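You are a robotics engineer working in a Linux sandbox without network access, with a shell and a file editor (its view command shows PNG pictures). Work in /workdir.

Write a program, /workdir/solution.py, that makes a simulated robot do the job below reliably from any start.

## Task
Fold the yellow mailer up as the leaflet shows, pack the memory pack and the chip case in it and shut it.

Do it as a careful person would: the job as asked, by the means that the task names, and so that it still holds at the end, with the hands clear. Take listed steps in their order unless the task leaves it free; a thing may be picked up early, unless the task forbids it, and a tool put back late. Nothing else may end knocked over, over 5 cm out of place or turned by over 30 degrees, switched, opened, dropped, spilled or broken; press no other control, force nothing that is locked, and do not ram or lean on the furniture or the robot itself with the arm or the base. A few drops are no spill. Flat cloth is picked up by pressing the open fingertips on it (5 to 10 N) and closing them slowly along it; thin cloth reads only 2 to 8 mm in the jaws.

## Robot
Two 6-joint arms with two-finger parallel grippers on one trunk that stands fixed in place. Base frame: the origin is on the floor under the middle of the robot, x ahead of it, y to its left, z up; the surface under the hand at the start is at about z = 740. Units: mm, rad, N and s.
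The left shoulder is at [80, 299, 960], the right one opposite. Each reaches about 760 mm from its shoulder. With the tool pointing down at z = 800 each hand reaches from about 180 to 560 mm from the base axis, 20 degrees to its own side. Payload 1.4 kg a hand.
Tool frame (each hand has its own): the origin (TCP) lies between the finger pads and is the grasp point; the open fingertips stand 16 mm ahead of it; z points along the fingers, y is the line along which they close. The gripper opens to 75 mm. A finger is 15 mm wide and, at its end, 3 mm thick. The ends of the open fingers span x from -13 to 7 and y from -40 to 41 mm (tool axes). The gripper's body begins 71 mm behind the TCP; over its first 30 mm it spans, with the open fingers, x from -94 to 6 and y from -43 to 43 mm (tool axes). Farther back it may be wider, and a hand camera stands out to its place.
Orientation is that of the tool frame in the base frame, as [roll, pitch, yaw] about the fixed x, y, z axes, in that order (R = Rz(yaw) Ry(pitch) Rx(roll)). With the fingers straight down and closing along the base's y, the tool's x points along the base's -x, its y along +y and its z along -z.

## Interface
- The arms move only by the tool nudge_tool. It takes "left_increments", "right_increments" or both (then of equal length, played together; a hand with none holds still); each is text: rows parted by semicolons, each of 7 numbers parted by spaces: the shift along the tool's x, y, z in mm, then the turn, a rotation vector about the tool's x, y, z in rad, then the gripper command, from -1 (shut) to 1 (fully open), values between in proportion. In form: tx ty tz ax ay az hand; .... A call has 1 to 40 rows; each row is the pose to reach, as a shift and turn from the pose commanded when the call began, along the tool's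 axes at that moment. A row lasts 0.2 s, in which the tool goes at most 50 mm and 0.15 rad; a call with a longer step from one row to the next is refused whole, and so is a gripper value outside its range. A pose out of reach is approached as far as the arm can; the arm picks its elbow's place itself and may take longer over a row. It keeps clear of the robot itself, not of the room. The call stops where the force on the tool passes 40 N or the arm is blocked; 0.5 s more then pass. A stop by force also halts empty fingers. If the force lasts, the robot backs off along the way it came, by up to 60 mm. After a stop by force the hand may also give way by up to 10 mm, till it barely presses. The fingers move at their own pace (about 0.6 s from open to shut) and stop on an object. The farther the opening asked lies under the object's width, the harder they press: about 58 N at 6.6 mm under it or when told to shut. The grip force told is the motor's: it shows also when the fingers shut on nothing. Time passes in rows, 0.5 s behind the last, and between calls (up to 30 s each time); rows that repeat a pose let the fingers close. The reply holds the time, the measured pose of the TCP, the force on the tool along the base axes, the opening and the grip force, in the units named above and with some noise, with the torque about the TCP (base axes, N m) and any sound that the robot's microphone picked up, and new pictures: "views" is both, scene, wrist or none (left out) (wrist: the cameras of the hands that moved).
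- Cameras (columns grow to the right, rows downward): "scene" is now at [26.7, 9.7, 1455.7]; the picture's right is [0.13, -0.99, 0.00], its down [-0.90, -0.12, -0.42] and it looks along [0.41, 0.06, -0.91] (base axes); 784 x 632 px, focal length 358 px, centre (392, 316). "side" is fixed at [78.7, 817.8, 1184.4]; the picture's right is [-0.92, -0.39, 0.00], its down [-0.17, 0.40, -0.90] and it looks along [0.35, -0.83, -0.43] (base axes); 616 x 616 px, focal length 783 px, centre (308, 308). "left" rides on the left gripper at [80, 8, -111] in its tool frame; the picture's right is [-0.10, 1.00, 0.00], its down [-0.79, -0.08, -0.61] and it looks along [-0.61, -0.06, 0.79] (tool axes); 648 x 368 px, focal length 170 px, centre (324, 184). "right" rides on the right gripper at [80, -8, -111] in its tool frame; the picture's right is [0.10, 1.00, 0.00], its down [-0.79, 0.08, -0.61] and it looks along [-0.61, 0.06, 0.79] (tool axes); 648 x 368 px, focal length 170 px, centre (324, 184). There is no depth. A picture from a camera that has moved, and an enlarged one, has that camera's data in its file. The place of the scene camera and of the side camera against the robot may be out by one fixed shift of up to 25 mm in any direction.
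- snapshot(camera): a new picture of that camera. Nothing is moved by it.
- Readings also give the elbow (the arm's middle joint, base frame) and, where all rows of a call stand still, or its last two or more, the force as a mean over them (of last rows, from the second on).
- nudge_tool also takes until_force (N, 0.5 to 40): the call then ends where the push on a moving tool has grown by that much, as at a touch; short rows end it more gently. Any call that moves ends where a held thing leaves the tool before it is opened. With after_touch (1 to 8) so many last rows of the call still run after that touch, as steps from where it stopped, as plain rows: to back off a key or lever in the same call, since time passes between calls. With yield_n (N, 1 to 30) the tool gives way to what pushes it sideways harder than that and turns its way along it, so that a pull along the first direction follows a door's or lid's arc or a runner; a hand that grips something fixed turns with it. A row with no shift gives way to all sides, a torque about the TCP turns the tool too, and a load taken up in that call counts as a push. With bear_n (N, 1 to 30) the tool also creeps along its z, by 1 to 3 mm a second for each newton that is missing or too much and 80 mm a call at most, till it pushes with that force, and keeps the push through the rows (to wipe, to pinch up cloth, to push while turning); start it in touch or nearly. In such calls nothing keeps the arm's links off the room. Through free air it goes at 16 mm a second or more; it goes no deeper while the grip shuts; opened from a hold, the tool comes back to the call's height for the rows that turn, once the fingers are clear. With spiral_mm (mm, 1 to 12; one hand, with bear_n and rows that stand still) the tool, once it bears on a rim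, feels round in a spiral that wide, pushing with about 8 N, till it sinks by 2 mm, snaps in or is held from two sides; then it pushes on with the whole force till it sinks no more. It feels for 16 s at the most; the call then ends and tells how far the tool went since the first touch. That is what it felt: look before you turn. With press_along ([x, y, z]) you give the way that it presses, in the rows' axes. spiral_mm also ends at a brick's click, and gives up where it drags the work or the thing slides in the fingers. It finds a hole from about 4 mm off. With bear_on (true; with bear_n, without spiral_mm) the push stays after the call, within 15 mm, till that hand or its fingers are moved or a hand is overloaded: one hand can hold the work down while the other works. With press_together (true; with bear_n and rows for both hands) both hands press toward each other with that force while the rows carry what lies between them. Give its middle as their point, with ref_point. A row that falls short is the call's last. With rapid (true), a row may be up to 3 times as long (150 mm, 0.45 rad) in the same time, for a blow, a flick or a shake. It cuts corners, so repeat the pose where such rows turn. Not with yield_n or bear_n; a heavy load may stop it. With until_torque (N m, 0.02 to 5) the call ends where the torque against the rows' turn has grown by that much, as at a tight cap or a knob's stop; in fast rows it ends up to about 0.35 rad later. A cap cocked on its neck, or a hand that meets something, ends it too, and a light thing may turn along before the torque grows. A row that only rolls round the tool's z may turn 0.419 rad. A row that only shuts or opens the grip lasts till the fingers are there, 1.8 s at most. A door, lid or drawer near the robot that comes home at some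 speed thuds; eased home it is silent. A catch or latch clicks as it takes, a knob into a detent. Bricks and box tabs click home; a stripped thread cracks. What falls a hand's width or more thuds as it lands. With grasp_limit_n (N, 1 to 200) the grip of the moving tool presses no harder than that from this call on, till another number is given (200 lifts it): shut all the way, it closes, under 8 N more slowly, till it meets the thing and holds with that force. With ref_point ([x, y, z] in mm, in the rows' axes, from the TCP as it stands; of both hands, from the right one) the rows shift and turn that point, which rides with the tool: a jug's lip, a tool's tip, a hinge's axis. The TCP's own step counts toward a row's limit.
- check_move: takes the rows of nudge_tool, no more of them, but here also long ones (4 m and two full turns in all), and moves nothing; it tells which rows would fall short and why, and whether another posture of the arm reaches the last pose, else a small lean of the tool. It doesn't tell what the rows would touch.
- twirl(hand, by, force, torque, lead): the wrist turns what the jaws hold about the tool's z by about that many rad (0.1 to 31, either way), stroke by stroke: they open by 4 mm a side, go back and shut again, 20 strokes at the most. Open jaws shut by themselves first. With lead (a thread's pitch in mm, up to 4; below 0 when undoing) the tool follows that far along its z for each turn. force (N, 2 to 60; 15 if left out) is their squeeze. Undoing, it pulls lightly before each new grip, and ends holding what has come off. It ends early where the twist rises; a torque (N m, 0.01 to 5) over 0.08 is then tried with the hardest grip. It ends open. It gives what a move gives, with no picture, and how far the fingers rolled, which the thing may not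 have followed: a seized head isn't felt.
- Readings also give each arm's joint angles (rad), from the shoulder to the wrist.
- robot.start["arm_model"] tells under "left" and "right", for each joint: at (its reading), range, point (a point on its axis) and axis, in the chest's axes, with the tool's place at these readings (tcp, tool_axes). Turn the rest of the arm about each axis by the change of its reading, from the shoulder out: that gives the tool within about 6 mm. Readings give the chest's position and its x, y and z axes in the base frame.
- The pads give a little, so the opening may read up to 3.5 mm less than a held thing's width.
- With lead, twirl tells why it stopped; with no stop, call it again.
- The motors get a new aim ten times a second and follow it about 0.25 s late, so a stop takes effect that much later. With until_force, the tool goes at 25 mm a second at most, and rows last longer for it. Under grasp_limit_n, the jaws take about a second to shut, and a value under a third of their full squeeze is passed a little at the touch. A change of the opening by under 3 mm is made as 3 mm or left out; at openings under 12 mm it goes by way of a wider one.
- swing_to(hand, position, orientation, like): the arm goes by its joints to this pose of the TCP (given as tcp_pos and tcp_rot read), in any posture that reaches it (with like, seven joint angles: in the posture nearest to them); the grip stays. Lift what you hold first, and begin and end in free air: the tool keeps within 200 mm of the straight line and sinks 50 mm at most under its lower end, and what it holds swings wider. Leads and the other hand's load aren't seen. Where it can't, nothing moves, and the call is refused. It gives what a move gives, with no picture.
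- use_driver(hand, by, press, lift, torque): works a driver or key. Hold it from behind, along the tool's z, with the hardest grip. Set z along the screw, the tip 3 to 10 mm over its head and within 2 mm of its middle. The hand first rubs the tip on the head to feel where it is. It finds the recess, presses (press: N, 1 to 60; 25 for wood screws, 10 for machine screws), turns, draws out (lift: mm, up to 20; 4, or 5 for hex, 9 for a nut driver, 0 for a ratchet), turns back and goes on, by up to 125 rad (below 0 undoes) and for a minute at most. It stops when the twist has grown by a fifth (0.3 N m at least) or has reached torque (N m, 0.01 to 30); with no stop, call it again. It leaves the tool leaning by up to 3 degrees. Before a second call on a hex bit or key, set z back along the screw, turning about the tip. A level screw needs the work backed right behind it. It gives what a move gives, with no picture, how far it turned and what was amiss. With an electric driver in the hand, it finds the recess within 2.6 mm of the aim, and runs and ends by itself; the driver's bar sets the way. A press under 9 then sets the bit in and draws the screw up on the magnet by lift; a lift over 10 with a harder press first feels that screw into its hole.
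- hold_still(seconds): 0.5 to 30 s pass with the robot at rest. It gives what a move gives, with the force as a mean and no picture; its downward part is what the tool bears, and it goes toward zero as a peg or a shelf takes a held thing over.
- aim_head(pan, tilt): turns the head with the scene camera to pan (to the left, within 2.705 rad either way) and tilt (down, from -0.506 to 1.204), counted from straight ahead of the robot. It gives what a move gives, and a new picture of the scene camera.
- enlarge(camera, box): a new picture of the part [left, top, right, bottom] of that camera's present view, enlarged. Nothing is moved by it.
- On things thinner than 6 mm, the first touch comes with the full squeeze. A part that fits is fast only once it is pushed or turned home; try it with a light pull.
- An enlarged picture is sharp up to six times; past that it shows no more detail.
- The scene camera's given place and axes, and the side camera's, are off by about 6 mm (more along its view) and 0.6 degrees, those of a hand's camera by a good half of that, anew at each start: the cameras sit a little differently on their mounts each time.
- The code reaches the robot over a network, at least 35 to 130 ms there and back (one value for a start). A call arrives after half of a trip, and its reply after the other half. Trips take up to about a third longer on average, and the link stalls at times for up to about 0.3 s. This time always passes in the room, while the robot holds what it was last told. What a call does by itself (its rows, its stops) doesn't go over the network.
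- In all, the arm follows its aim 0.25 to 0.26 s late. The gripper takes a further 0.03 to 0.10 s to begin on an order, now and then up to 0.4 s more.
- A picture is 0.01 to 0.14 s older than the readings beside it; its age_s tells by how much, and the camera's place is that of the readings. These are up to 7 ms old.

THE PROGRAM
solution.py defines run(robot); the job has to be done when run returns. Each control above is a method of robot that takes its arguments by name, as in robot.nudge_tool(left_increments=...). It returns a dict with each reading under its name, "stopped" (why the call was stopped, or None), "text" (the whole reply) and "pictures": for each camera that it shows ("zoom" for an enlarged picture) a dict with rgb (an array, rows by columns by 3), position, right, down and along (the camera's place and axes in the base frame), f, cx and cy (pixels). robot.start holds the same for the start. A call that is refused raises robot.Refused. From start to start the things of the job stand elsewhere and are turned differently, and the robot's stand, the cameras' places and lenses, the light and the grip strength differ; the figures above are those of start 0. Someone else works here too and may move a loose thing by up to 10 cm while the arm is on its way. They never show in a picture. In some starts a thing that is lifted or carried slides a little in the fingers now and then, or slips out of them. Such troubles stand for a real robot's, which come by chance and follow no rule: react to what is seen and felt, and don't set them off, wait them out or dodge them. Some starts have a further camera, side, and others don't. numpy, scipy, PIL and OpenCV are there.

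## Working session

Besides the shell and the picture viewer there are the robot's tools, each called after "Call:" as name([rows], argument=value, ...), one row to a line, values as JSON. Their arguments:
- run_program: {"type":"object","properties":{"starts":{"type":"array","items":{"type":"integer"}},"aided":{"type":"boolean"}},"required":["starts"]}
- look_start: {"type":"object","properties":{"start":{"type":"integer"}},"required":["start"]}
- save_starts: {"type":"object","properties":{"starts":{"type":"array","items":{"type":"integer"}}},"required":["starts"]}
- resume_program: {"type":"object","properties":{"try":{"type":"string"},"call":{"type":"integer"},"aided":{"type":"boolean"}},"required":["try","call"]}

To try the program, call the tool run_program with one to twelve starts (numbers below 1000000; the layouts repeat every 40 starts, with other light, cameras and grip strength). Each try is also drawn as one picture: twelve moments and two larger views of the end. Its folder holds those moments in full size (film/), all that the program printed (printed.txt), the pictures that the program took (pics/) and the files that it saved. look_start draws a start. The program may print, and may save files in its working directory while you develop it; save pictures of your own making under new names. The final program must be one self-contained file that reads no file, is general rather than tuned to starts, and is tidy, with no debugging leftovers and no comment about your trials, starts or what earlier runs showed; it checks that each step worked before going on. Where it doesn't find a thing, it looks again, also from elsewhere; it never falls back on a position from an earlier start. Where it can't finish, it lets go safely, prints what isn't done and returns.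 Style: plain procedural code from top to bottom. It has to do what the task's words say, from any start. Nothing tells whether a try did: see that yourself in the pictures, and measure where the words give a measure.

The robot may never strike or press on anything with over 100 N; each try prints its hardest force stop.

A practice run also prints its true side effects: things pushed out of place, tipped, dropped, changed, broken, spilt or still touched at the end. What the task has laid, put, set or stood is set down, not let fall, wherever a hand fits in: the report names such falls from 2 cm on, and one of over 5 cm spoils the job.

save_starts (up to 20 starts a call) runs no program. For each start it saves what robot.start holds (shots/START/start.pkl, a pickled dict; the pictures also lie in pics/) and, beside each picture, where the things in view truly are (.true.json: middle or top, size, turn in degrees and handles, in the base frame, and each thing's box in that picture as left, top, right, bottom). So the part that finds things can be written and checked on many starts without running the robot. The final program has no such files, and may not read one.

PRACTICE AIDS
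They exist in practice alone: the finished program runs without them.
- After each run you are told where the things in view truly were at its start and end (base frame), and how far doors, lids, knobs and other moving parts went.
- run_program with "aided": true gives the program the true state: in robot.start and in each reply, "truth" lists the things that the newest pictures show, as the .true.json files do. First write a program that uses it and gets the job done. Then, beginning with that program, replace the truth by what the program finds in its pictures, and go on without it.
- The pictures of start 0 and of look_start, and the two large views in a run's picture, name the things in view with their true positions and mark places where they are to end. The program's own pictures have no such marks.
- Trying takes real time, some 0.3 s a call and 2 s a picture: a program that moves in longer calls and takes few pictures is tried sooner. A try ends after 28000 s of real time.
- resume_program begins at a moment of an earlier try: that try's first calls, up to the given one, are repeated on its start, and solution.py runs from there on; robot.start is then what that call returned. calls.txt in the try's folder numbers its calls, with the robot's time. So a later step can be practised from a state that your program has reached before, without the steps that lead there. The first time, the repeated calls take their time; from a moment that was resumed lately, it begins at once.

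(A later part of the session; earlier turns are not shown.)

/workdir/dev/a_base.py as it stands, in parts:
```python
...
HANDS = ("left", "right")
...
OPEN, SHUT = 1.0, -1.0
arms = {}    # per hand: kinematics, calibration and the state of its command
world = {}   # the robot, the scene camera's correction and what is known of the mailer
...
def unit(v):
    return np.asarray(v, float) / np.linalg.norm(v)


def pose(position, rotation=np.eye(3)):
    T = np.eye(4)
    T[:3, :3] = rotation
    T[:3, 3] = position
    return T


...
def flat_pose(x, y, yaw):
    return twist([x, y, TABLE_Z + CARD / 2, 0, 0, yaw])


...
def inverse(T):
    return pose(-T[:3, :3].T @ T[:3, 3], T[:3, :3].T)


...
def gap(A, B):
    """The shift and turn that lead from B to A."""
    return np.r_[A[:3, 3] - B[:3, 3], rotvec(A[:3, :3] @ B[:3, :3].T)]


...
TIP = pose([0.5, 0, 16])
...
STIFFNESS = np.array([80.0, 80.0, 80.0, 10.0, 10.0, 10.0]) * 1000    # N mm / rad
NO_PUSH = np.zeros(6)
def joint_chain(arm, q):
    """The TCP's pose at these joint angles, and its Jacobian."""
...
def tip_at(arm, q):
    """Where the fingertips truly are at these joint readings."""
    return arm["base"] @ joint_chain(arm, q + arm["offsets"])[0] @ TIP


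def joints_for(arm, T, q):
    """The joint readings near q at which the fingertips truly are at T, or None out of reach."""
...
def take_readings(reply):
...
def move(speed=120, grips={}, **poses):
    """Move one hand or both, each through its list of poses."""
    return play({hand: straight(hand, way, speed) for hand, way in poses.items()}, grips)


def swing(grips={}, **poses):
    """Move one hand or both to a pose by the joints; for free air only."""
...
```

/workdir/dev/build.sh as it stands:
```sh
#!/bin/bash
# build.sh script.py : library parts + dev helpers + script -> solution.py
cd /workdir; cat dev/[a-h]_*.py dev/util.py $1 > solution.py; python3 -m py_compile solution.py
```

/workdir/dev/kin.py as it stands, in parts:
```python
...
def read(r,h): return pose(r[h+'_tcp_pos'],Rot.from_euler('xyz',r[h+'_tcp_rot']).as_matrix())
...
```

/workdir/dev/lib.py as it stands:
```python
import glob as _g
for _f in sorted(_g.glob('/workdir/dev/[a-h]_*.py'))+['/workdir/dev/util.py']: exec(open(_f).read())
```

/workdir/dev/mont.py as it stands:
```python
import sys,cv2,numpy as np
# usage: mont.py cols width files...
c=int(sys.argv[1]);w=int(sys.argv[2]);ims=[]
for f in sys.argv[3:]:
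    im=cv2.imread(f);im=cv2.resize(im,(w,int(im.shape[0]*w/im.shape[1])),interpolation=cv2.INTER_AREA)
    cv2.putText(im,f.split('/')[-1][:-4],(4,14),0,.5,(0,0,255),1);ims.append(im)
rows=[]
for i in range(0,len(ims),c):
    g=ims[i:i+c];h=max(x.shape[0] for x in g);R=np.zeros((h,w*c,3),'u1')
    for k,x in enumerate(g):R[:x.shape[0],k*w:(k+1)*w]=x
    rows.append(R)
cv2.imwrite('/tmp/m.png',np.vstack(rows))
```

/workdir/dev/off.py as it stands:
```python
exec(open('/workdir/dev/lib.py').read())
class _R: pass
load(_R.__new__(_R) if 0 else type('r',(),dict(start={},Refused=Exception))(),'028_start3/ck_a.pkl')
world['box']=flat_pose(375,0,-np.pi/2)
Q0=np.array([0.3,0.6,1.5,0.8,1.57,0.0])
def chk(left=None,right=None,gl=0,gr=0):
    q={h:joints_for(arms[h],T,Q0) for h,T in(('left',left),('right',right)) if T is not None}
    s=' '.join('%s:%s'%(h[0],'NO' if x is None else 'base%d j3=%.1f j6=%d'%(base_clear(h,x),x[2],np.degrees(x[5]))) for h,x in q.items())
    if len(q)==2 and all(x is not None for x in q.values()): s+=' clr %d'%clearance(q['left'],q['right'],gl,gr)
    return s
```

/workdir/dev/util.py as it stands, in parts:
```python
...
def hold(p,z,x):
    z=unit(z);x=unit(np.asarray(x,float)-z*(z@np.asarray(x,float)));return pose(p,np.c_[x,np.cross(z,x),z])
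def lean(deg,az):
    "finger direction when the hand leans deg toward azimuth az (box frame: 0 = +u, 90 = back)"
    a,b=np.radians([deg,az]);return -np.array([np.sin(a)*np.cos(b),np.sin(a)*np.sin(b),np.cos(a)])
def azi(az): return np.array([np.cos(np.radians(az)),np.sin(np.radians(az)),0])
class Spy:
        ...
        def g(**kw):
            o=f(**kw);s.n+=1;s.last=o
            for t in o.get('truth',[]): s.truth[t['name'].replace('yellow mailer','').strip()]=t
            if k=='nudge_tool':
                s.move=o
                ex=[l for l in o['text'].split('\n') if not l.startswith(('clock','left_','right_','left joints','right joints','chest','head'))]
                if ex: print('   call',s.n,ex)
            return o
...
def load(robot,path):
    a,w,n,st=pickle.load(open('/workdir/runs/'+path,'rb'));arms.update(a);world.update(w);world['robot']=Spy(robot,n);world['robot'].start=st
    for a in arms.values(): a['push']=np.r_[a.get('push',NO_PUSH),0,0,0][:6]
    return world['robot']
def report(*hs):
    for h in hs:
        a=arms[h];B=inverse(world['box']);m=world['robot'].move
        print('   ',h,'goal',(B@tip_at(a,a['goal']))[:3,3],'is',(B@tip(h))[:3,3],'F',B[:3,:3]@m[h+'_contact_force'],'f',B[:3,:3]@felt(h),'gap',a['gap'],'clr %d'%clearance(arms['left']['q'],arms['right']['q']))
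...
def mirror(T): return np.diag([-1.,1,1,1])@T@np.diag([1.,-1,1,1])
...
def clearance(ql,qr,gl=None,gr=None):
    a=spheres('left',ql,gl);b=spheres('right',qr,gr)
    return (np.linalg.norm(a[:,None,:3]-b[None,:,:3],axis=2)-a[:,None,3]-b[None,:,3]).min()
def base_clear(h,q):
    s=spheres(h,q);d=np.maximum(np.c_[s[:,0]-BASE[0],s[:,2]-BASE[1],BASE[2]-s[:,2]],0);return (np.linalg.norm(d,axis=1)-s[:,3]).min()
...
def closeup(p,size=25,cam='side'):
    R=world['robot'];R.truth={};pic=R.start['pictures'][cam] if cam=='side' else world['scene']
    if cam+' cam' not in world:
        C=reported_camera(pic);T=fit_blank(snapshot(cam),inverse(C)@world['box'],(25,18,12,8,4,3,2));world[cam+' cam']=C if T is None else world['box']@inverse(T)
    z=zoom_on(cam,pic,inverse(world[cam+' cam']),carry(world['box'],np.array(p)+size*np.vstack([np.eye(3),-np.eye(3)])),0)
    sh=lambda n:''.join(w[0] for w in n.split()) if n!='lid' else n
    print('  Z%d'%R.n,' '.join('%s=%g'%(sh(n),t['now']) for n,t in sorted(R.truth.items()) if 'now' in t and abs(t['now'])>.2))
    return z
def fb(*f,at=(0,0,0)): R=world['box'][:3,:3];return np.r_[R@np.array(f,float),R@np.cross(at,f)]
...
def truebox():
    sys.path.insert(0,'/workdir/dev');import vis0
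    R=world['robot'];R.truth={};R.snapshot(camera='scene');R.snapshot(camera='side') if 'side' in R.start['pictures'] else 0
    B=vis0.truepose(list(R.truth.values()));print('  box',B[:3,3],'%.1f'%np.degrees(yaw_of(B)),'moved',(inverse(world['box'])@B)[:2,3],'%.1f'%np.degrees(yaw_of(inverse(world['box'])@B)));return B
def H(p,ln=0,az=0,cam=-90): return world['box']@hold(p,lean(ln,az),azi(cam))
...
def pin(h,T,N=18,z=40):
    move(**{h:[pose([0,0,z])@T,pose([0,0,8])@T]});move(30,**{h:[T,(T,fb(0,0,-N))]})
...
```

Call:
resume_program(try="031_start3", call=66, aided=true)

```text
start 3: the program ran to its end; ended at 157 s after 33 calls; force stops 0; side effects: none; picture: runs/032_start3/film.png
truly, at the start (base frame, mm): yellow mailer middle [456.0, -36.0, 741.0], turned -83.0 degrees; memory pack middle [476.0, 263.0, 748.0], turned 97.0 degrees; yellow mailer inside top [460.0, -35.0, 743.0], turned -83.0 degrees; chip case middle [499.0, -374.0, 748.0], turned 36.0 degrees; yellow mailer left inner wall middle [434.0, 148.0, 741.0], turned to -0.0 degrees (shut 90.0, open 0.0); yellow mailer right inner wall middle [479.0, -220.0, 741.0], turned to -0.0 degrees (shut 90.0, open 0.0)
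truly, at the end (base frame, mm): yellow mailer middle [378.0, -1.0, 742.0], turned -87.0 degrees; memory pack middle [476.0, 263.0, 748.0], turned 97.0 degrees; yellow mailer inside top [382.0, -1.0, 743.0], turned -87.0 degrees; chip case middle [499.0, -374.0, 748.0], turned 36.0 degrees; yellow mailer front wall middle [298.0, -5.0, 744.0], turned to 4.7 degrees (shut 90.0, open 0.0); yellow mailer left front ear middle [294.0, 105.0, 744.0], turned to 0.2 degrees (shut 90.0, open 0.0); yellow mailer left outer wall middle [372.0, 119.0, 742.0], turned to 0.2 degrees (shut 90.0, open 0.0); yellow mailer right wall top middle [385.0, -155.0, 742.0], turned to 0.4 degrees (shut 90.0, open 0.0); yellow mailer left wall top middle [371.0, 152.0, 742.0], turned to 0.7 degrees (shut 90.0, open 0.0); yellow mailer right inner wall middle [387.0, -187.0, 742.0], turned to -0.1 degrees (shut 90.0, open 0.0); yellow mailer right outer wall middle [384.0, -122.0, 742.0], turned to 0.2 degrees (shut 90.0, open 0.0); yellow mailer right front ear middle [304.0, -115.0, 744.0], turned to 0.1 degrees (shut 90.0, open 0.0); yellow mailer back wall middle [459.0, 2.0, 742.0], turned to -0.0 degrees (shut 90.0, open 0.0); yellow mailer left back ear middle [452.0, 112.0, 742.0], turned to 0.2 degrees (shut 90.0, open 0.0); yellow mailer left inner wall middle [369.0, 184.0, 742.0], turned to 0.0 degrees (shut 90.0, open 0.0); yellow mailer right back ear middle [463.0, -108.0, 742.0], turned to 0.1 degrees (shut 90.0, open 0.0)
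truly, parts that move: yellow mailer left inner wall turns from 90 (shut) to 0 (open) degrees: -0 at the start, -0 to -0 on the way, 0 at the end; yellow mailer right inner wall turns from 90 (shut) to 0 (open) degrees: -0 at the start, -0.1 to -0 on the way, -0.1 at the end; yellow mailer left wall top turns from 90 (shut) to 0 (open) degrees: 0.7 at the start, 0.7 to 1.1 on the way, 0.7 at the end; yellow mailer left outer wall turns from 90 (shut) to 0 (open) degrees: -0 at the start, -0.1 to 0.7 on the way, 0.2 at the end; yellow mailer right outer wall turns from 90 (shut) to 0 (open) degrees: -0 at the start, -0.1 to 0.2 on the way, 0.2 at the end; yellow mailer right front ear turns from 90 (shut) to 0 (open) degrees: 0.1 at the start, 0.1 to 0.1 on the way, 0.1 at the end; yellow mailer right wall top turns from 90 (shut) to 0 (open) degrees: 0.4 at the start, 0.4 to 1.1 on the way, 0.4 at the end; yellow mailer left front ear turns from 90 (shut) to 0 (open) degrees: 0.2 at the start, 0.2 to 0.2 on the way, 0.2 at the end
  box [388.2  -0.4 741.4] -88.5 moved [ 1.7 20.6] -0.1
checkpoint flat call 73
    left goal [-50.  -81.   -0.6] is [-53.3 -84.8  -1.2] F [-0.6  2.1 24.7] f [ -0.1  -2.1 -21.7] gap 74.5 clr 80
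    left goal [-50.  -81.   -0.6] is [-53.  -85.8  -1.6] F [-0.8  0.5 24.9] f [ -0.3  -2.  -22.2] gap 62.5 clr 80
11.4
  Z80 fw=0.4 low=0.4 lwt=0.9 rwt=0.8
    left goal [-50.  -73.5  10.4] is [-51.6 -78.1   7.7] F [-0.6 -0.6 16.6] f [  0.1  -2.  -14.4] gap 43.9 clr 94
  Z82 fw=3.7 lwt=0.8 rwt=0.7
  Z85 fw=3.7 lwt=0.8 rwt=0.7
  box [387.   -0.5 741.4] -88.2 moved [ 0.1 -1.2] 0.3
    left goal [-50.  -81.   -0.6] is [-55.  -86.8  -3.3] F [-0.3  4.2 28.9] f [ -0.1  -2.9 -25. ] gap 73.9 clr 82
    left goal [-50.  -81.   -0.6] is [-55.4 -87.4  -3.8] F [-1.1  1.1 28. ] f [ -0.2  -2.9 -25.4] gap 64.2 clr 82
14.2
  Z92 fw=3.9 low=0.7 lwt=0.7 rwt=0.5
    left goal [-50.  -74.3  10.7] is [-50.  -65.7   2.9] F [-1.9  2.8 18.1] f [  0.5  -3.8 -18.2] gap 13.7 clr 94
  Z94 fw=4.7 low=0.3 lwt=0.7 rwt=0.4
  Z97 fw=4.7 lwt=0.7 rwt=0.4
  box [378.1  -1.5 741.4] -87.3 moved [ 0.6 -8.9] 0.9
checkpoint a call 99
```

```bash
cd /workdir
cat > dev/x2.py <<'E'
def run(robot):
    robot=load(robot,'032_start3/ck_flat.pkl');B=world['box'];rng=np.random.default_rng(0);log=[]
    def rec(kind):
        log.append((kind,{h:dict(goal=a['goal'],cmd=a['command'],q=a['q'],slack=a['slack'],F=robot.move[h+'_contact_force'],M=robot.move[h+'_moment']) for h,a in arms.items()}))
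    n=0
    while n<22:
        T=hold([rng.uniform(70,220),rng.uniform(-110,90),rng.uniform(40,120)],lean(rng.uniform(0,40),rng.uniform(-80,40)),azi(rng.uniform(-140,20)))
        T2=[pose(rng.normal(size=3)*7)@T for k in range(2)];T2.append(pose([0,0,-15])@T2[-1])
        q=[(joints_for(arms['left'],B@mirror(t),arms['left']['q']),joints_for(arms['right'],B@t,arms['right']['q'])) for t in [T]+T2]
        if any(a is None or b is None or clearance(a,b)<50 or base_clear('left',a)<25 or base_clear('right',b)<25 for a,b in q): continue
        n+=1
        try:
            swing(right=B@T,left=B@mirror(T));rec('swing')
            for t,sp in zip(T2,(60,60,30)):
                move(sp,right=[B@t],left=[B@mirror(t)]);rec('move%d'%sp)
                if n%4==0: robot.hold_still(seconds=1);take_readings(robot.last);rec('wait')
        except Trouble as e: print(e);rec('bad')
    pickle.dump(log,open('log.pkl','wb'))
E
dev/build.sh dev/x2.py
```

```text
(no output)
```

Call:
resume_program(try="032_start3", call=73)

```text
start 3: the program ran to its end; ended at 290 s after 104 calls; force stops 0; side effects: none; picture: runs/033_start3/film.png
truly, at the start (base frame, mm): yellow mailer middle [456.0, -36.0, 741.0], turned -83.0 degrees; memory pack middle [476.0, 263.0, 748.0], turned 97.0 degrees; yellow mailer inside top [460.0, -35.0, 743.0], turned -83.0 degrees; chip case middle [499.0, -374.0, 748.0], turned 36.0 degrees; yellow mailer left inner wall middle [434.0, 148.0, 741.0], turned to -0.0 degrees (shut 90.0, open 0.0); yellow mailer right inner wall middle [479.0, -220.0, 741.0], turned to -0.0 degrees (shut 90.0, open 0.0)
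truly, at the end (base frame, mm): yellow mailer middle [388.0, 0.0, 742.0], turned -88.0 degrees; memory pack middle [476.0, 263.0, 748.0], turned 97.0 degrees; yellow mailer inside top [392.0, 0.0, 743.0], turned -88.0 degrees; chip case middle [499.0, -374.0, 748.0], turned 36.0 degrees; yellow mailer left back ear middle [465.0, 112.0, 742.0], turned to 0.2 degrees (shut 90.0, open 0.0); yellow mailer right back ear middle [471.0, -108.0, 742.0], turned to 0.1 degrees (shut 90.0, open 0.0); yellow mailer right lid wing middle [552.0, -97.0, 742.0], turned to 0.1 degrees (shut 90.0, open 0.0); yellow mailer left lid wing middle [546.0, 105.0, 742.0], turned to 0.1 degrees (shut 90.0, open 0.0); yellow mailer left outer wall middle [385.0, 120.0, 742.0], turned to -0.0 degrees (shut 90.0, open 0.0); yellow mailer left wall top middle [384.0, 153.0, 742.0], turned to 1.0 degrees (shut 90.0, open 0.0); yellow mailer right outer wall middle [391.0, -121.0, 742.0], turned to 0.0 degrees (shut 90.0, open 0.0); yellow mailer right wall top middle [392.0, -154.0, 742.0], turned to 1.1 degrees (shut 90.0, open 0.0); yellow mailer left inner wall middle [383.0, 185.0, 742.0], turned to 0.0 degrees (shut 90.0, open 0.0); yellow mailer right inner wall middle [393.0, -186.0, 742.0], turned to -0.0 degrees (shut 90.0, open 0.0); yellow mailer back wall middle [469.0, 2.0, 742.0], turned to 0.0 degrees (shut 90.0, open 0.0); yellow mailer lid middle [549.0, 4.0, 742.0], turned to -0.0 degrees (shut 90.0, open 0.0)
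truly, parts that move: yellow mailer left inner wall turns from 90 (shut) to 0 (open) degrees: -0 at the start, -0 to -0 on the way, 0 at the end; yellow mailer right inner wall turns from 90 (shut) to 0 (open) degrees: -0 at the start, -0 to -0 on the way, -0 at the end; yellow mailer right outer wall turns from 90 (shut) to 0 (open) degrees: -0 at the start, -0.1 to -0 on the way, 0 at the end; yellow mailer left outer wall turns from 90 (shut) to 0 (open) degrees: 0 at the start, -0.1 to 0 on the way, -0 at the end; yellow mailer left wall top turns from 90 (shut) to 0 (open) degrees: 0.8 at the start, 0.8 to 1.1 on the way, 1 at the end; yellow mailer right wall top turns from 90 (shut) to 0 (open) degrees: 0.5 at the start, 0.5 to 1.1 on the way, 1.1 at the end; yellow mailer right front ear turns from 90 (shut) to 0 (open) degrees: 0.1 at the start, 0.1 to 0.1 on the way, 0.1 at the end; yellow mailer left front ear turns from 90 (shut) to 0 (open) degrees: 0.2 at the start, 0.2 to 0.2 on the way, 0.2 at the end
```

```bash
cd /workdir; cat > /tmp/a.py <<'E'
exec(open('/workdir/dev/off.py').read())
log=pickle.load(open('runs/033_start3/log.pkl','rb'))
for h in HANDS:
    a=arms[h];prev=None;R=[]
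    for k,d in log:
        d=d[h]
        if prev is not None:
            e=(d['cmd']-d['q'])*1e3;dq=(d['q']-prev['q'])*1e3
            err=gap(tip_at(a,d['q']),tip_at(a,d['goal']))[:3]
            R.append((k,e,dq,err,d))
        prev=d
    print(h)
    for kind in('swing','move60','move30','wait'):
        print(' ',kind,'rms',np.sqrt(np.mean([r[3]**2 for r in R if r[0]==kind],0)),'max|dq|' ,np.max([np.abs(r[2]) for r in R if r[0]==kind],0) if kind=='wait' else '')
    for j in range(6):
        s=''
        for sg in(1,-1):
            for kinds in(('swing',),('move60','move30')):
                v=np.array([r[1][j] for r in R if r[0] in kinds and r[2][j]*sg>4]);s+='  %s%+d n=%d %.1f+-%.1f'%(kinds[0][:2],sg,len(v),v.mean(),v.std())
        print('  j',j,s)
h='right';j=1
for r in R[:40]: print(r[0],r[2],r[1],r[4]['slack'],r[3])
E
python3 /tmp/a.py
```

```text
left
  swing rms [2.3 1.9 2.3] max|dq| 
  move60 rms [1.7 1.3 2.3] max|dq| 
  move30 rms [1.1 1.7 1.6] max|dq| 
  wait rms [1.5 1.4 2.4] max|dq| [0.9 4.3 3.8 6.5 2.1 8.5]
  j 0   sw+1 n=10 7.0+-3.0  mo+1 n=20 6.6+-2.3  sw-1 n=10 -4.5+-2.7  mo-1 n=25 -5.9+-2.4
  j 1   sw+1 n=10 23.1+-2.0  mo+1 n=42 19.3+-6.1  sw-1 n=10 -21.6+-3.8  mo-1 n=18 -23.8+-7.2
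  j 2   sw+1 n=10 15.4+-3.4  mo+1 n=37 13.1+-4.7  sw-1 n=11 -22.2+-5.1  mo-1 n=20 -20.2+-7.8
  j 3   sw+1 n=10 15.9+-5.9  mo+1 n=21 15.7+-4.3  sw-1 n=11 -13.6+-9.8  mo-1 n=41 -15.9+-4.6
  j 4   sw+1 n=12 14.5+-3.0  mo+1 n=7 11.8+-2.9  sw-1 n=9 -20.0+-4.3  mo-1 n=9 -15.5+-2.7
  j 5   sw+1 n=12 19.1+-3.4  mo+1 n=20 15.7+-2.8  sw-1 n=9 -16.1+-3.5  mo-1 n=24 -10.0+-3.2
right
  swing rms [1.2 0.9 2.1] max|dq| 
  move60 rms [1.4 1.3 2.1] max|dq| 
  move30 rms [1.3 0.9 1.4] max|dq| 
  wait rms [1.4 1.  2.2] max|dq| [1.  2.3 4.3 5.4 1.8 2.7]
  j 0   sw+1 n=10 5.0+-1.8  mo+1 n=17 4.6+-2.8  sw-1 n=11 -6.9+-2.5  mo-1 n=22 -7.8+-2.6
  j 1   sw+1 n=11 23.6+-4.5  mo+1 n=43 21.0+-4.9  sw-1 n=10 -20.9+-3.8  mo-1 n=17 -23.7+-6.6
  j 2   sw+1 n=10 16.6+-2.3  mo+1 n=38 13.5+-4.3  sw-1 n=11 -20.2+-3.7  mo-1 n=18 -19.8+-5.1
  j 3   sw+1 n=12 15.2+-3.2  mo+1 n=22 14.6+-4.6  sw-1 n=9 -21.9+-6.1  mo-1 n=40 -18.2+-4.3
  j 4   sw+1 n=12 11.2+-2.7  mo+1 n=8 9.3+-5.0  sw-1 n=9 -18.1+-4.3  mo-1 n=11 -14.0+-2.7
  j 5   sw+1 n=12 19.0+-3.0  mo+1 n=20 13.9+-2.8  sw-1 n=9 -20.4+-2.2  mo-1 n=21 -16.6+-3.4
move60 [-36.2  23.   -0.1  -9.    1.8 -41. ] [ -7.7  18.6  10.  -21.7   9.7 -19.4] [-1.   1.   0.8 -1.   1.  -1. ] [-1.9 -1.5 -0.2]
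move60 [ 72.1 -21.9  -1.7   8.    1.1  63. ] [ -1.7 -23.2 -18.7  14.    9.3   9.7] [ 1. -1. -1.  1.  1.  1.] [-0.5  2.   1.3]
move30 [  0.3  43.1  18.4 -53.    0.9   0.4] [ -1.7  20.9   9.7 -14.1   8.4   9.6] [ 1.  1.  1. -1.  1.  1.] [-2.1  0.7 -0.3]
swing [-243.8 -252.4   12.9  237.5 -117.4  790.3] [ -6.6 -21.3  15.6  15.9 -13.1  22.5] [-1. -1.  1.  1. -1.  1.] [2.8 0.7 2. ]
move60 [-16.   34.6 -16.3   8.   -1.1  -1. ] [ -7.2  16.1 -23.5  12.4 -10.3 -21.2] [-1.   1.  -1.   1.  -0.9 -1. ] [-3.2 -0.3 -2.1]
move60 [ -7.2 -69.2  41.7   7.6  -1.3 -11.4] [ -9.3 -16.1  16.1   7.1  -7.9 -19.3] [-1.  -1.   1.   1.  -0.8 -1. ] [0.6 1.8 3.7]
move30 [  1.   43.2  33.1 -60.9   1.3  -0.9] [ -9.   20.3  13.7 -19.2  -9.2 -16. ] [-0.9  1.   1.  -1.  -0.8 -0.9] [-1.7  0.9  0.4]
swing [-198.3  142.5 -243.9   31.2 -550.3 -350.6] [ -6.6  20.4 -21.9  15.5 -21.9 -21.1] [-1.  1. -1.  1. -1. -1.] [-1.  -1.4 -1.7]
move60 [ 23.7  -6.7   3.6 -16.5  -5.5  20.5] [  4.6 -26.4  16.  -18.1  -6.4  13.2] [ 1.  -1.   1.  -1.  -0.4  1. ] [-0.2  0.6  1.2]
move60 [-36.3   9.6 -17.   31.8  -0.5 -32. ] [ -5.3  19.5 -22.4  21.4 -16.5 -24.2] [-1.  1. -1.  1. -1. -1.] [ 0.1 -0.7 -1.7]
move30 [ -1.1  26.3  24.7 -43.   -1.5 -13.4] [ -3.1  19.3  12.2 -17.1 -15.   -8.4] [-0.9  1.   1.  -1.  -1.  -0.8] [-0.7 -1.4 -0.6]
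swing [ 135.1  347.8 -673.6  254.7  457.6  919.8] [  5.4  27.9 -24.8  18.2  11.4  22. ] [ 1.  1. -1.  1.  1.  1.] [-0.2 -0.1  0.8]
move60 [-25.9  17.5 -35.4  26.7   2.6 -13.1] [ -5.4  25.8 -23.6  15.6  -9.3 -16. ] [-1.   1.  -1.   1.  -0.1 -1. ] [-0.1 -2.   0.2]
wait [-0.4  1.4 -2.1  3.  -0.6 -1.4] [ -4.9  24.4 -21.5  12.6  -8.7 -14.5] [-1.   1.  -1.   1.  -0.1 -1. ] [-0.3 -2.2  0.2]
move60 [ 26.3  23.5 -88.4  53.8   2.4  23.7] [  4.9  25.6 -23.8  19.6   6.6  12.4] [ 1.  1. -1.  1.  1.  1.] [ 0.3 -0.1  0. ]
wait [ 0.2  0.2 -0.   1.5 -0.4  1.2] [  4.7  25.4 -23.8  18.1   7.1  11.1] [ 1.  1. -1.  1.  1.  1.] [-0.1 -0.   0. ]
move30 [  1.1   5.2  44.8 -53.1   0.9   1. ] [ 3.8 29.   5.9 -8.2  6.3 10.3] [ 1.  1.  1. -1.  1.  1.] [0.  0.3 1.4]
wait [ 0.2  0.2  0.4 -0.7  0.   0.2] [ 3.6 28.8  5.6 -7.5  6.3 10.1] [ 1.  1.  1. -1.  1.  1.] [0.  0.4 1.2]
swing [101.   74.9 -64.9 119.4  58.5 801.2] [  3.2  21.4 -16.9  12.4   9.1  18.5] [ 1.  1. -1.  1.  1.  1.] [-0.6  0.6 -0.1]
move60 [ 18.2  19.  -49.9  24.4   0.9  21.8] [  1.   27.6 -25.2  18.1   5.8  12.9] [ 1.   1.  -1.   1.   0.9  1. ] [-1.1  1.4  0.5]
move60 [-24.5 -55.7 138.3 -70.6  -0.  -17.9] [ -8.7 -31.3  16.1 -17.8   8.3 -17.7] [-1. -1.  1. -1.  1. -1.] [-0.4 -0.3 -0.8]
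move30 [  1.2   3.5  48.5 -61.1   0.8  -1.6] [ -9.1  30.2  -0.1  -5.    7.5 -14.6] [-0.9  1.   1.  -1.   1.  -0.9] [-0.8 -0.2  0.4]
swing [  207.7  -646.2  1153.8  -916.8    60.7 -1484.2] [  4.7 -15.3  15.8 -28.4   7.7 -23.7] [ 1. -1.  1. -1.  1. -1.] [-0.4 -0.3  3.5]
move60 [-51.2  -3.7 -15.9  16.4 -26.  -54.7] [ -8.3 -15.7 -17.9  10.6 -13.3 -15.8] [-1. -1. -1.  1. -1. -1.] [0.8 1.1 3.4]
move60 [ 92.6  33.6 -24.6  -0.6  37.6  84. ] [  8.5  15.  -14.6 -18.4  13.5  16.9] [ 1.  1. -1. -1.  1.  1.] [-0.6 -1.2 -1.4]
move30 [  2.   42.9  23.1 -64.6   2.4   1.6] [  6.8  19.4  12.7 -21.7  11.3  15.6] [ 1.  1.  1. -1.  1.  1.] [-1.7 -1.8 -1. ]
swing [ -247.    387.6  -845.6   715.2  -188.1 -1140.6] [ -1.6  22.1 -19.1  16.4 -10.  -17.3] [-1.  1. -1.  1. -1. -1.] [ 0.9 -1.4  0.2]
move60 [ 10.4  22.9 -40.3  15.7  -0.1  -1.2] [  7.1  27.1 -27.6  20.   -4.7  17.1] [ 1.   1.  -1.   1.  -0.7  1. ] [-0.9  0.5  0.2]
move60 [-38.  -18.4  57.2 -21.   -1.4 -34.7] [ -6.2 -34.   17.2 -15.9 -12.4 -14.8] [-1. -1.  1. -1. -1. -1.] [ 0.  -0.  -1.4]
move30 [  0.3  17.1  27.1 -46.9  -2.1  -0.8] [ -5.6  21.2  15.1 -17.4 -10.1 -12.3] [-0.9  1.   1.  -1.  -1.  -0.9] [-0.3  0.3  0.7]
swing [ 187.  -442.7  677.9 -768.3  318.3  799.9] [  8.5 -23.2  19.3 -24.9  18.3  19.9] [ 1. -1.  1. -1.  1.  1.] [0.6 0.4 2.5]
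move60 [  0.5  61.9 -51.6  -1.4   8.    4. ] [ -3.7  10.8 -12.2   8.6  -2.1  -1. ] [-0.3  1.  -1.   1.   0.2 -0.1] [-0.2 -0.4 -2.8]
wait [-0.   0.5 -1.1  0.7 -0.  -0. ] [ -3.7  10.4 -11.1   7.9  -2.1  -1. ] [-0.3  1.  -1.   1.   0.2 -0.1] [ 0.  -0.3 -2.7]
move60 [-20.  -73.5  92.3 -28.4 -18.3 -18.2] [-12.1 -23.2  21.3 -26.9 -15.2 -14.8] [-1. -1.  1. -1. -1. -1.] [0.  2.2 2.9]
wait [-1.  -0.9  4.3 -4.6 -1.8  0.1] [-11.1 -22.2  17.  -22.3 -13.4 -14.9] [-1. -1.  1. -1. -1. -1.] [-0.4  1.9  2.4]
move30 [ -0.9  50.6  26.4 -68.2  -1.5  -0.3] [ -9.   19.6  12.5 -19.4 -10.5 -12.8] [-0.9  1.   1.  -1.  -0.9 -0.9] [-2.1  0.7 -1.4]
wait [ 0.6  0.4  1.2 -2.9  1.8  0.4] [ -9.6  19.3  11.3 -16.5 -12.3 -13.2] [-0.9  1.   1.  -1.  -0.9 -0.9] [-1.9  0.7 -1.5]
swing [-254.2  381.  -785.2  690.6 -482.9 1359.2] [ -8.   25.5 -20.   17.  -24.4  22. ] [-1.  1. -1.  1. -1.  1.] [ 1.1 -1.2  0.3]
move60 [-14.6  26.7 -33.   16.7 -13.8   0.8] [ -4.3  24.1 -25.5  18.7 -14.3 -18.3] [-1.  1. -1.  1. -1. -1.] [-0.3 -1.2 -0.5]
move60 [ 30.7  10.8   5.  -28.4  11.1  21.3] [  3.5  27.7   9.  -14.5  11.   14.2] [ 1.  1.  1. -1.  1.  1.] [-1.2  0.9  1.7]
```

```bash
cd /workdir; cat > dev/x2.py <<'E'
def run(robot):
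    robot=load(robot,'032_start3/ck_flat.pkl');B=world['box']
    L=H([-5,90,1.4],35,180,-120)
    move(left=[pose([0,0,40])@L],right=[H([60,-90,60],8,-45,0)],grips=dict(right=OPEN));pin('left',L);report('left')
    to=unit([-25,200,0])
    for ln,down,N in((4,3,8),(10,3,8),(4,1.5,8),(4,5,8),(4,3,5),(15,2,8)):
        # pose with the outer pad's end at (u,v,z)
        R=lambda v,z:H([22,v,z],ln,-90,0)@pose([0,-37.5*np.sign((H([0,0,0],ln,-90,0)[:3,1])@B[:3,:3]@[0,-1,0]),0])
        at=np.array([0,-37.5*np.cos(np.radians(ln)),-37.5*np.sin(np.radians(ln))])
        def A(a,N,Fz):
            a=np.radians(a);return R(51.5-161.8*np.cos(a),161.8*np.sin(a)-1.4),fb(*(N*to+[0,0,Fz]),at=at)
        move(right=[R(-115,30),R(-115,6)]);move(30,right=[R(-115,-1.4),(R(-115,-1.4),fb(0,0,-down,at=at))]);report('right');g=inverse(B)@R(-110.3,-1.4);print('edge at',g[:3,3])
        move(30,right=[A(0,N,-down)],left=[(L,fb(0,-3,-18))]);report('right');closeup([20,-110,5],20)
        move(50,right=[A(0,N,0),A(3,N,.5),A(7,N,.5)]);report('right');closeup([20,-100,15],30)
        move(50,right=[A(7,0,0),(R(-120,22),NO_PUSH)],left=[(L,fb(0,0,-18))])
        B=world['box']=truebox()
E
dev/build.sh dev/x2.py
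```

```text
(no output)
```

Call:
resume_program(try="032_start3", call=73, aided=true)

```text
start 3: the program crashed; ended at 130 s after 9 calls; force stops 0; side effects: mailer front is still touched; mailer back is still touched; picture: runs/034_start3/film.png
truly, at the start (base frame, mm): yellow mailer middle [456.0, -36.0, 741.0], turned -83.0 degrees; memory pack middle [476.0, 263.0, 748.0], turned 97.0 degrees; yellow mailer inside top [460.0, -35.0, 743.0], turned -83.0 degrees; chip case middle [499.0, -374.0, 748.0], turned 36.0 degrees; yellow mailer left inner wall middle [434.0, 148.0, 741.0], turned to -0.0 degrees (shut 90.0, open 0.0); yellow mailer right inner wall middle [479.0, -220.0, 741.0], turned to -0.0 degrees (shut 90.0, open 0.0)
truly, at the end (base frame, mm): yellow mailer middle [388.0, 0.0, 743.0], turned -88.0 degrees; memory pack middle [476.0, 263.0, 748.0], turned 97.0 degrees; yellow mailer inside top [392.0, 0.0, 744.0], turned -88.0 degrees; chip case middle [499.0, -374.0, 748.0], turned 36.0 degrees; yellow mailer back wall middle [469.0, 2.0, 741.0], turned to 1.6 degrees (shut 90.0, open 0.0); yellow mailer front wall middle [308.0, -3.0, 745.0], turned to 0.1 degrees (shut 90.0, open 0.0); yellow mailer lid middle [549.0, 4.0, 741.0], turned to 0.1 degrees (shut 90.0, open 0.0); yellow mailer right front ear middle [312.0, -112.0, 745.0], turned to 0.1 degrees (shut 90.0, open 0.0); yellow mailer left back ear middle [465.0, 112.0, 742.0], turned to 0.2 degrees (shut 90.0, open 0.0); yellow mailer left lid wing middle [546.0, 105.0, 742.0], turned to 0.1 degrees (shut 90.0, open 0.0); yellow mailer right outer wall middle [392.0, -121.0, 743.0], turned to 0.0 degrees (shut 90.0, open 0.0); yellow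 mailer right back ear middle [471.0, -108.0, 742.0], turned to 0.1 degrees (shut 90.0, open 0.0); yellow mailer left front ear middle [306.0, 107.0, 745.0], turned to 0.2 degrees (shut 90.0, open 0.0); yellow mailer left outer wall middle [385.0, 120.0, 743.0], turned to 0.1 degrees (shut 90.0, open 0.0); yellow mailer right lid wing middle [552.0, -97.0, 742.0], turned to 0.1 degrees (shut 90.0, open 0.0); yellow mailer tuck flap middle [624.0, 6.0, 742.0], turned to 0.0 degrees (shut 90.0, open 0.0)
truly, parts that move: yellow mailer left inner wall turns from 90 (shut) to 0 (open) degrees: -0 at the start, -0 to -0 on the way, 0 at the end; yellow mailer right inner wall turns from 90 (shut) to 0 (open) degrees: -0 at the start, -0 to -0 on the way, -0 at the end; yellow mailer right outer wall turns from 90 (shut) to 0 (open) degrees: 0 at the start, 0 to 0 on the way, 0 at the end; yellow mailer left outer wall turns from 90 (shut) to 0 (open) degrees: -0 at the start, -0 to 0.1 on the way, 0.1 at the end; yellow mailer right wall top turns from 90 (shut) to 0 (open) degrees: 1.1 at the start, 1.1 to 1.1 on the way, 1.1 at the end; yellow mailer left wall top turns from 90 (shut) to 0 (open) degrees: 1 at the start, 1 to 1 on the way, 1 at the end; yellow mailer right back ear turns from 90 (shut) to 0 (open) degrees: 0.1 at the start, 0.1 to 0.1 on the way, 0.1 at the end; yellow mailer left back ear turns from 90 (shut) to 0 (open) degrees: 0.2 at the start, 0.2 to 0.2 on the way, 0.2 at the end
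    left goal [-5.  90.   1.4] is [-9.5 87.6  0.1] F [-3.6 -5.6 22.7] f [  0.8  -0.2 -18.1] gap 0.0 clr 108
    right goal [ 22.  -77.6   1.2] is [ 21.5 -78.2   2.6] F [-0.6  2.2  8.7] f [ 0.1  1.  -5.7] gap 74.9 clr 60
edge at [ 22.  -72.9   1.2]
    right goal [ 22.  -72.9   1.2] is [ 22.  -70.9   3.1] F [  6.6 -13.3   5.9] f [-0.8  8.4 -4.1] gap 75.0 clr 57
  Z81 
   call 82 ['right hand out of reach, approached as far as the arm can: row 3 (row 3: the arm would meet the other arm; short by 6.0 mm and 0.0 rad)']
Traceback (most recent call last):
  File "solution.py", line 533, in run
    move(50,right=[A(0,N,0),A(3,N,.5),A(7,N,.5)]);report('right');closeup([20,-100,15],30)
    ~~~~^^^^^^^^^^^^^^^^^^^^^^^^^^^^^^^^^^^^^^^^^
  File "solution.py", line 229, in move
    return play({hand: straight(hand, way, speed) for hand, way in poses.items()}, grips)
  File "solution.py", line 204, in play
    raise Trouble("the arm was stopped: %s" % reply["stopped"])
<run_path>.Trouble: the arm was stopped: None
```

```bash
cd /workdir
cat >> dev/off.py <<'E'
def cmdq(h,step):
    T,push=step if isinstance(step,tuple) else (step,NO_PUSH);a=arms[h]
    q=joints_for(a,T,Q0)
    if q is None: return None
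    F,J=joint_chain(a,q+a['offsets']);return q+J.T@np.r_[push[:3],push[3:]+np.cross(F[:3,:3]@TIP[:3,3],push[:3])]/STIFFNESS
def chkc(left,right,gl=0,gr=0):
    a,b=cmdq('left',left),cmdq('right',right)
    if a is None or b is None: return -99
    return int(clearance(a,b,gl,gr))
E
cat > /tmp/a.py <<'E'
exec(open('/workdir/dev/off.py').read())
world['box']=B=flat_pose(388,0,np.radians(-88.5))
def lifter(a,N,u=22,ln=4,az=-90):
    a=np.radians(a);T=H([u,51.5-161.8*np.cos(a),161.8*np.sin(a)-1.4],ln,az,0)@pose([0,37.5,0])
    return T,fb(0,N,0,at=[0,-37.5,0])
print((inverse(B)@lifter(0,0)[0])[:3,3])
L=lambda ll,la,lc,u=-5,v=90,N=18:(H([u,v,1.4],ll,la,lc),fb(0,-3,-N))
for a in(0,1.5,3,7):print(a,chkc(L(35,180,-120),lifter(a,8),0,75))
for p in((35,180,-120),(50,180,-90),(50,180,-110),(45,170,-140),(40,160,-160),(45,-170,-120),(50,165,-110)):
  for u,ln,az in((22,4,-90),(25,10,-20)):
    print(p,u,ln,[chkc(L(*p,u=-15,v=95,N=14),lifter(a,N,u,ln,az),0,75) for a,N in((0,6),(7,6),(15,4),(30,2),(45,1))])
E
python3 /tmp/a.py
```

```text
[  22.  -147.7   -4. ]
0 70
1.5 72
3 74
7 77
(35, 180, -120) 22 4 [83, 87, 85, 67, 52]
(35, 180, -120) 25 10 [97, 103, 104, 92, 85]
(50, 180, -90) 22 4 [72, 79, 92, 93, 83]
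(50, 180, -90) 25 10 [87, 96, 109, 123, 118]
(50, 180, -110) 22 4 [88, 96, 103, 90, 79]
(50, 180, -110) 25 10 [104, 114, 126, 118, 113]
(45, 170, -140) 22 4 [105, 96, 89, 75, 65]
(45, 170, -140) 25 10 [121, 116, 112, 104, 100]
(40, 160, -160) 22 4 [74, 67, 64, 60, 63]
(40, 160, -160) 25 10 [96, 93, 94, 94, 94]
(45, -170, -120) 22 4 [80, 89, 91, 77, 65]
(45, -170, -120) 25 10 [98, 108, 113, 104, 98]
(50, 165, -110) 22 4 [94, 89, 87, 85, 90]
(50, 165, -110) 25 10 [121, 118, 119, 121, 122]
```

```bash
cd /workdir; sed -i 's/pose(\[0,37.5,0\])/pose([0,-37.5,0])/' /tmp/a.py; python3 /tmp/a.py; ls runs/034_start3/film; python3 dev/mont.py 2 600 runs/034_start3/film/$(ls runs/034_start3/film | tail -1) $(ls runs/034_start3/pics/*zoom.png | tail -1)
```

```text
[ 22.  -72.9   1.2]
0 30
1.5 30
3 29
7 27
(35, 180, -120) 22 4 [47, 41, 40, 34, 39]
(35, 180, -120) 25 10 [62, 68, 69, 70, 64]
(50, 180, -90) 22 4 [57, 68, 71, 71, 80]
(50, 180, -90) 25 10 [77, 88, 99, 108, 102]
(50, 180, -110) 22 4 [69, 67, 67, 66, 74]
(50, 180, -110) 25 10 [84, 98, 100, 103, 97]
(45, 170, -140) 22 4 [58, 52, 51, 51, 58]
(45, 170, -140) 25 10 [78, 82, 83, 86, 81]
(40, 160, -160) 22 4 [37, 34, 35, 43, 48]
(40, 160, -160) 25 10 [66, 67, 71, 74, 61]
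(45, -170, -120) 22 4 [48, 50, 50, 50, 59]
(45, -170, -120) 25 10 [64, 81, 83, 86, 78]
(50, 165, -110) 22 4 [65, 65, 68, 77, 84]
(50, 165, -110) 25 10 [99, 101, 105, 105, 99]
00_113s.png
01_113s.png
02_119s.png
03_119s.png
04_119s.png
05_119s.png
06_127s.png
07_127s.png
08_127s.png
09_127s.png
10_130s.png
11_130s.png
```

View /tmp/m.png

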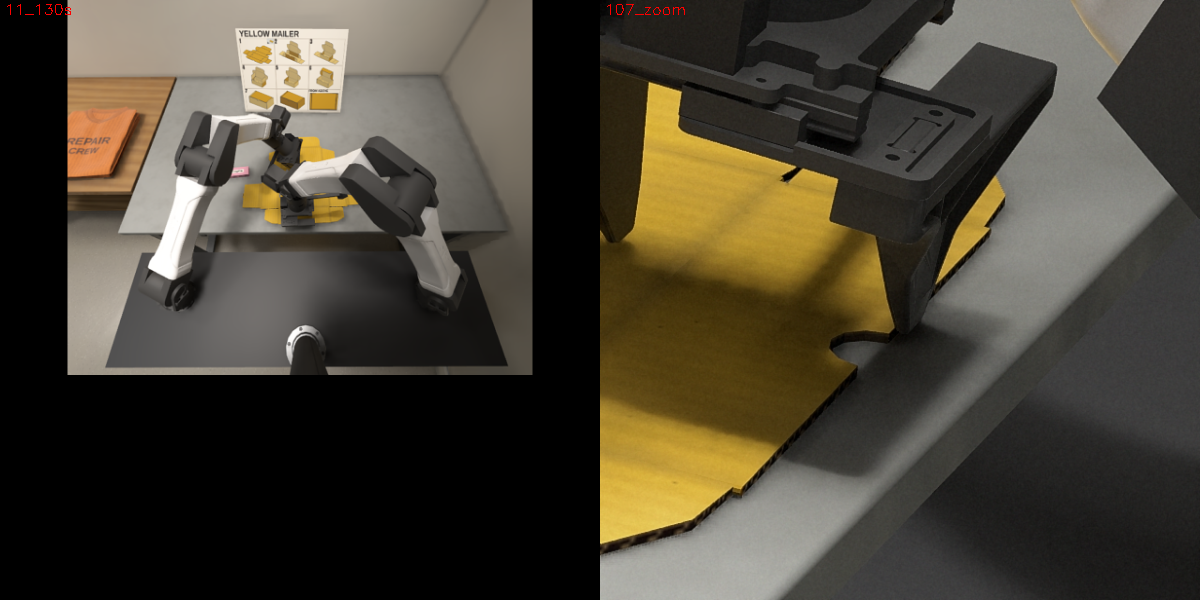

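```bash
cd /workdir
python3 - <<'E'
s=open('/workdir/dev/x2.py').read()
s=s.replace("L=H([-5,90,1.4],35,180,-120)","L=H([-10,92,1.4],50,175,-108)").replace("pin('left',L)","pin('left',L,15)").replace("-18)","-15)")
s=s.replace("((4,3,8),(10,3,8),(4,1.5,8),(4,5,8),(4,3,5),(15,2,8))","((4,3,7),(10,3,7),(4,1.5,7),(4,5,7),(4,3,4),(15,2,7))")
s=s.replace("g=inverse(B)@R(-110.3,-1.4);print('edge at',g[:3,3])","")
open('/workdir/dev/x2.py','w').write(s)
E
dev/build.sh dev/x2.py
```

```text
(no output)
```

Call:
resume_program(try="032_start3", call=73, aided=true)

```text
start 3: the program ran to its end; ended at 171 s after 58 calls; force stops 0; side effects: mailer back is still touched; picture: runs/035_start3/film.png
truly, at the start (base frame, mm): yellow mailer middle [456.0, -36.0, 741.0], turned -83.0 degrees; memory pack middle [476.0, 263.0, 748.0], turned 97.0 degrees; yellow mailer inside top [460.0, -35.0, 743.0], turned -83.0 degrees; chip case middle [499.0, -374.0, 748.0], turned 36.0 degrees; yellow mailer left inner wall middle [434.0, 148.0, 741.0], turned to -0.0 degrees (shut 90.0, open 0.0); yellow mailer right inner wall middle [479.0, -220.0, 741.0], turned to -0.0 degrees (shut 90.0, open 0.0)
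truly, at the end (base frame, mm): yellow mailer middle [388.0, 0.0, 742.0], turned -88.0 degrees; memory pack middle [476.0, 263.0, 748.0], turned 97.0 degrees; yellow mailer inside top [392.0, 0.0, 743.0], turned -88.0 degrees; chip case middle [499.0, -374.0, 748.0], turned 36.0 degrees; yellow mailer back wall middle [470.0, 2.0, 741.0], turned to 0.1 degrees (shut 90.0, open 0.0); yellow mailer front wall middle [308.0, -3.0, 742.0], turned to 1.1 degrees (shut 90.0, open 0.0); yellow mailer lid middle [549.0, 4.0, 741.0], turned to 0.1 degrees (shut 90.0, open 0.0); yellow mailer left back ear middle [465.0, 112.0, 742.0], turned to 0.2 degrees (shut 90.0, open 0.0); yellow mailer right front ear middle [312.0, -112.0, 742.0], turned to 0.1 degrees (shut 90.0, open 0.0); yellow mailer left lid wing middle [546.0, 105.0, 742.0], turned to 0.1 degrees (shut 90.0, open 0.0); yellow mailer right back ear middle [471.0, -108.0, 742.0], turned to 0.1 degrees (shut 90.0, open 0.0); yellow mailer left outer wall middle [385.0, 120.0, 742.0], turned to 0.4 degrees (shut 90.0, open 0.0); yellow mailer right outer wall middle [392.0, -121.0, 742.0], turned to 0.3 degrees (shut 90.0, open 0.0); yellow mailer left front ear middle [306.0, 107.0, 742.0], turned to 0.2 degrees (shut 90.0, open 0.0); yellow mailer right lid wing middle [552.0, -97.0, 742.0], turned to 0.1 degrees (shut 90.0, open 0.0); yellow mailer tuck flap middle [624.0, 6.0, 742.0], turned to 0.0 degrees (shut 90.0, open 0.0)
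truly, parts that move: yellow mailer left inner wall turns from 90 (shut) to 0 (open) degrees: -0 at the start, -0 to -0 on the way, 0 at the end; yellow mailer right inner wall turns from 90 (shut) to 0 (open) degrees: -0 at the start, -0 to -0 on the way, -0 at the end; yellow mailer right outer wall turns from 90 (shut) to 0 (open) degrees: 0 at the start, 0 to 0.4 on the way, 0.3 at the end; yellow mailer left outer wall turns from 90 (shut) to 0 (open) degrees: -0 at the start, -0 to 0.5 on the way, 0.4 at the end; yellow mailer right wall top turns from 90 (shut) to 0 (open) degrees: 1.1 at the start, 1.1 to 1.1 on the way, 1.1 at the end; yellow mailer left wall top turns from 90 (shut) to 0 (open) degrees: 1 at the start, 1 to 1 on the way, 1 at the end; yellow mailer right back ear turns from 90 (shut) to 0 (open) degrees: 0.1 at the start, 0.1 to 0.1 on the way, 0.1 at the end; yellow mailer left back ear turns from 90 (shut) to 0 (open) degrees: 0.2 at the start, 0.2 to 0.2 on the way, 0.2 at the end
 gap 75.0 clr 71
  Z81 
    right goal [ 22.  -71.7  20.9] is [ 21.6 -69.9  19.8] F [ 0.8 -8.7 -4.9] f [-0.7  6.5  1.6] gap 75.0 clr 71
  Z83 bw=5 fw=1.4 low=0.3
  box [388.4  -0.3 741.4] -88.4 moved [-0.   0.2] 0.1
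    right goal [ 22.  -78.1   5.1] is [ 22.3 -79.9   6.8] F [-1.7  2.2  8.1] f [ 0.   1.2 -4.6] gap 74.9 clr 82
    right goal [ 22.  -73.4   5.1] is [ 22.3 -72.1   7.2] F [  7.2 -13.2   6.8] f [-0.8  7.9 -4.7] gap 75.0 clr 76
  Z90 fw=1.1 low=0.4 row=0.3
    right goal [ 22.  -72.2  24.8] is [ 22.4 -70.3  23.9] F [ 2.  -8.7 -5.2] f [-0.9  6.7  1.1] gap 75.0 clr 76
  Z92 bw=5.4 fw=1.6 low=0.4 row=0.3
  box [388.4  -0.4 741.4] -88.3 moved [ 0.1 -0. ] 0.0
    right goal [ 22.  -77.6   1.2] is [ 22.9 -78.2   2.5] F [-0.4  0.9  6.4] f [ 0.   0.6 -3.5] gap 74.9 clr 76
    right goal [ 22.  -72.9   1.2] is [ 21.1 -71.4   2.7] F [  7.  -13.    3.7] f [-0.7  7.1 -2.2] gap 75.0 clr 71
  Z99 fw=1.1 low=0.4 row=0.3
    right goal [ 22.  -71.7  20.9] is [ 20.8 -69.8  19.1] F [ 1.2 -7.4 -4.3] f [-0.7  6.1  3.2] gap 75.0 clr 71
  Z101 bw=5.6 fw=1.7 low=0.4 row=0.3
  box [388.5  -0.3 741.4] -88.4 moved [-0.1  0.1] -0.0
    right goal [ 22.  -77.6   1.2] is [ 22.5 -80.2   1.9] F [ 0.6 -0.1  8.7] f [ 0.2  1.4 -6.6] gap 74.9 clr 77
    right goal [ 22.  -72.9   1.2] is [ 21.1 -71.8   2.6] F [  6.  -10.5   6.2] f [-0.7  7.7 -5.6] gap 75.0 clr 71
  Z108 fw=1 low=0.4 row=0.3
    right goal [ 22.  -71.7  20.9] is [ 21.  -70.1  19.5] F [ 2.  -8.3 -5. ] f [-0.8  6.2  2.9] gap 75.0 clr 71
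  Z110 bw=5.3 fw=1.5 low=0.4 row=0.3
  box [388.5  -0.3 741.4] -88.4 moved [0. 0.] -0.0
    right goal [ 22.  -77.6   1.2] is [ 23.4 -79.9   1.9] F [-1.1  1.2  8.7] f [ 0.   1.  -4.5] gap 74.9 clr 77
    right goal [ 22.  -72.9   1.2] is [ 22.1 -73.    2.4] F [ 5.8 -8.6  5.7] f [-0.5  4.7 -3.8] gap 75.0 clr 72
  Z117 fw=1.2 low=0.5 row=0.4
    right goal [ 22.  -71.7  20.9] is [ 21.9 -71.1  18.7] F [ 0.1 -5.4 -4.2] f [-0.5  3.3  3.6] gap 75.0 clr 72
  Z119 bw=5.2 fw=1.5 low=0.5 row=0.4
  box [388.5  -0.3 741.4] -88.4 moved [0. 0.] -0.0
    right goal [ 22.  -78.8   8.3] is [ 24.1 -82.3  10.1] F [ 2.3 -0.7  7.3] f [ 0.   1.4 -4.4] gap 74.9 clr 89
    right goal [ 22.  -74.1   8.3] is [ 23.3 -73.   11. ] F [  7.1 -12.7   3.8] f [-0.9  7.9 -3.9] gap 75.0 clr 82
  Z126 fw=1.1 low=0.4 row=0.3
    right goal [ 22.  -72.9  28. ] is [ 23.4 -71.4  26.8] F [ 1.1 -8.2 -4. ] f [-0.8  6.2  1.6] gap 75.0 clr 83
  Z128 bw=5.1 fw=1.4 low=0.4 row=0.3
  box [388.5  -0.3 741.4] -88.4 moved [0. 0.] -0.0
```

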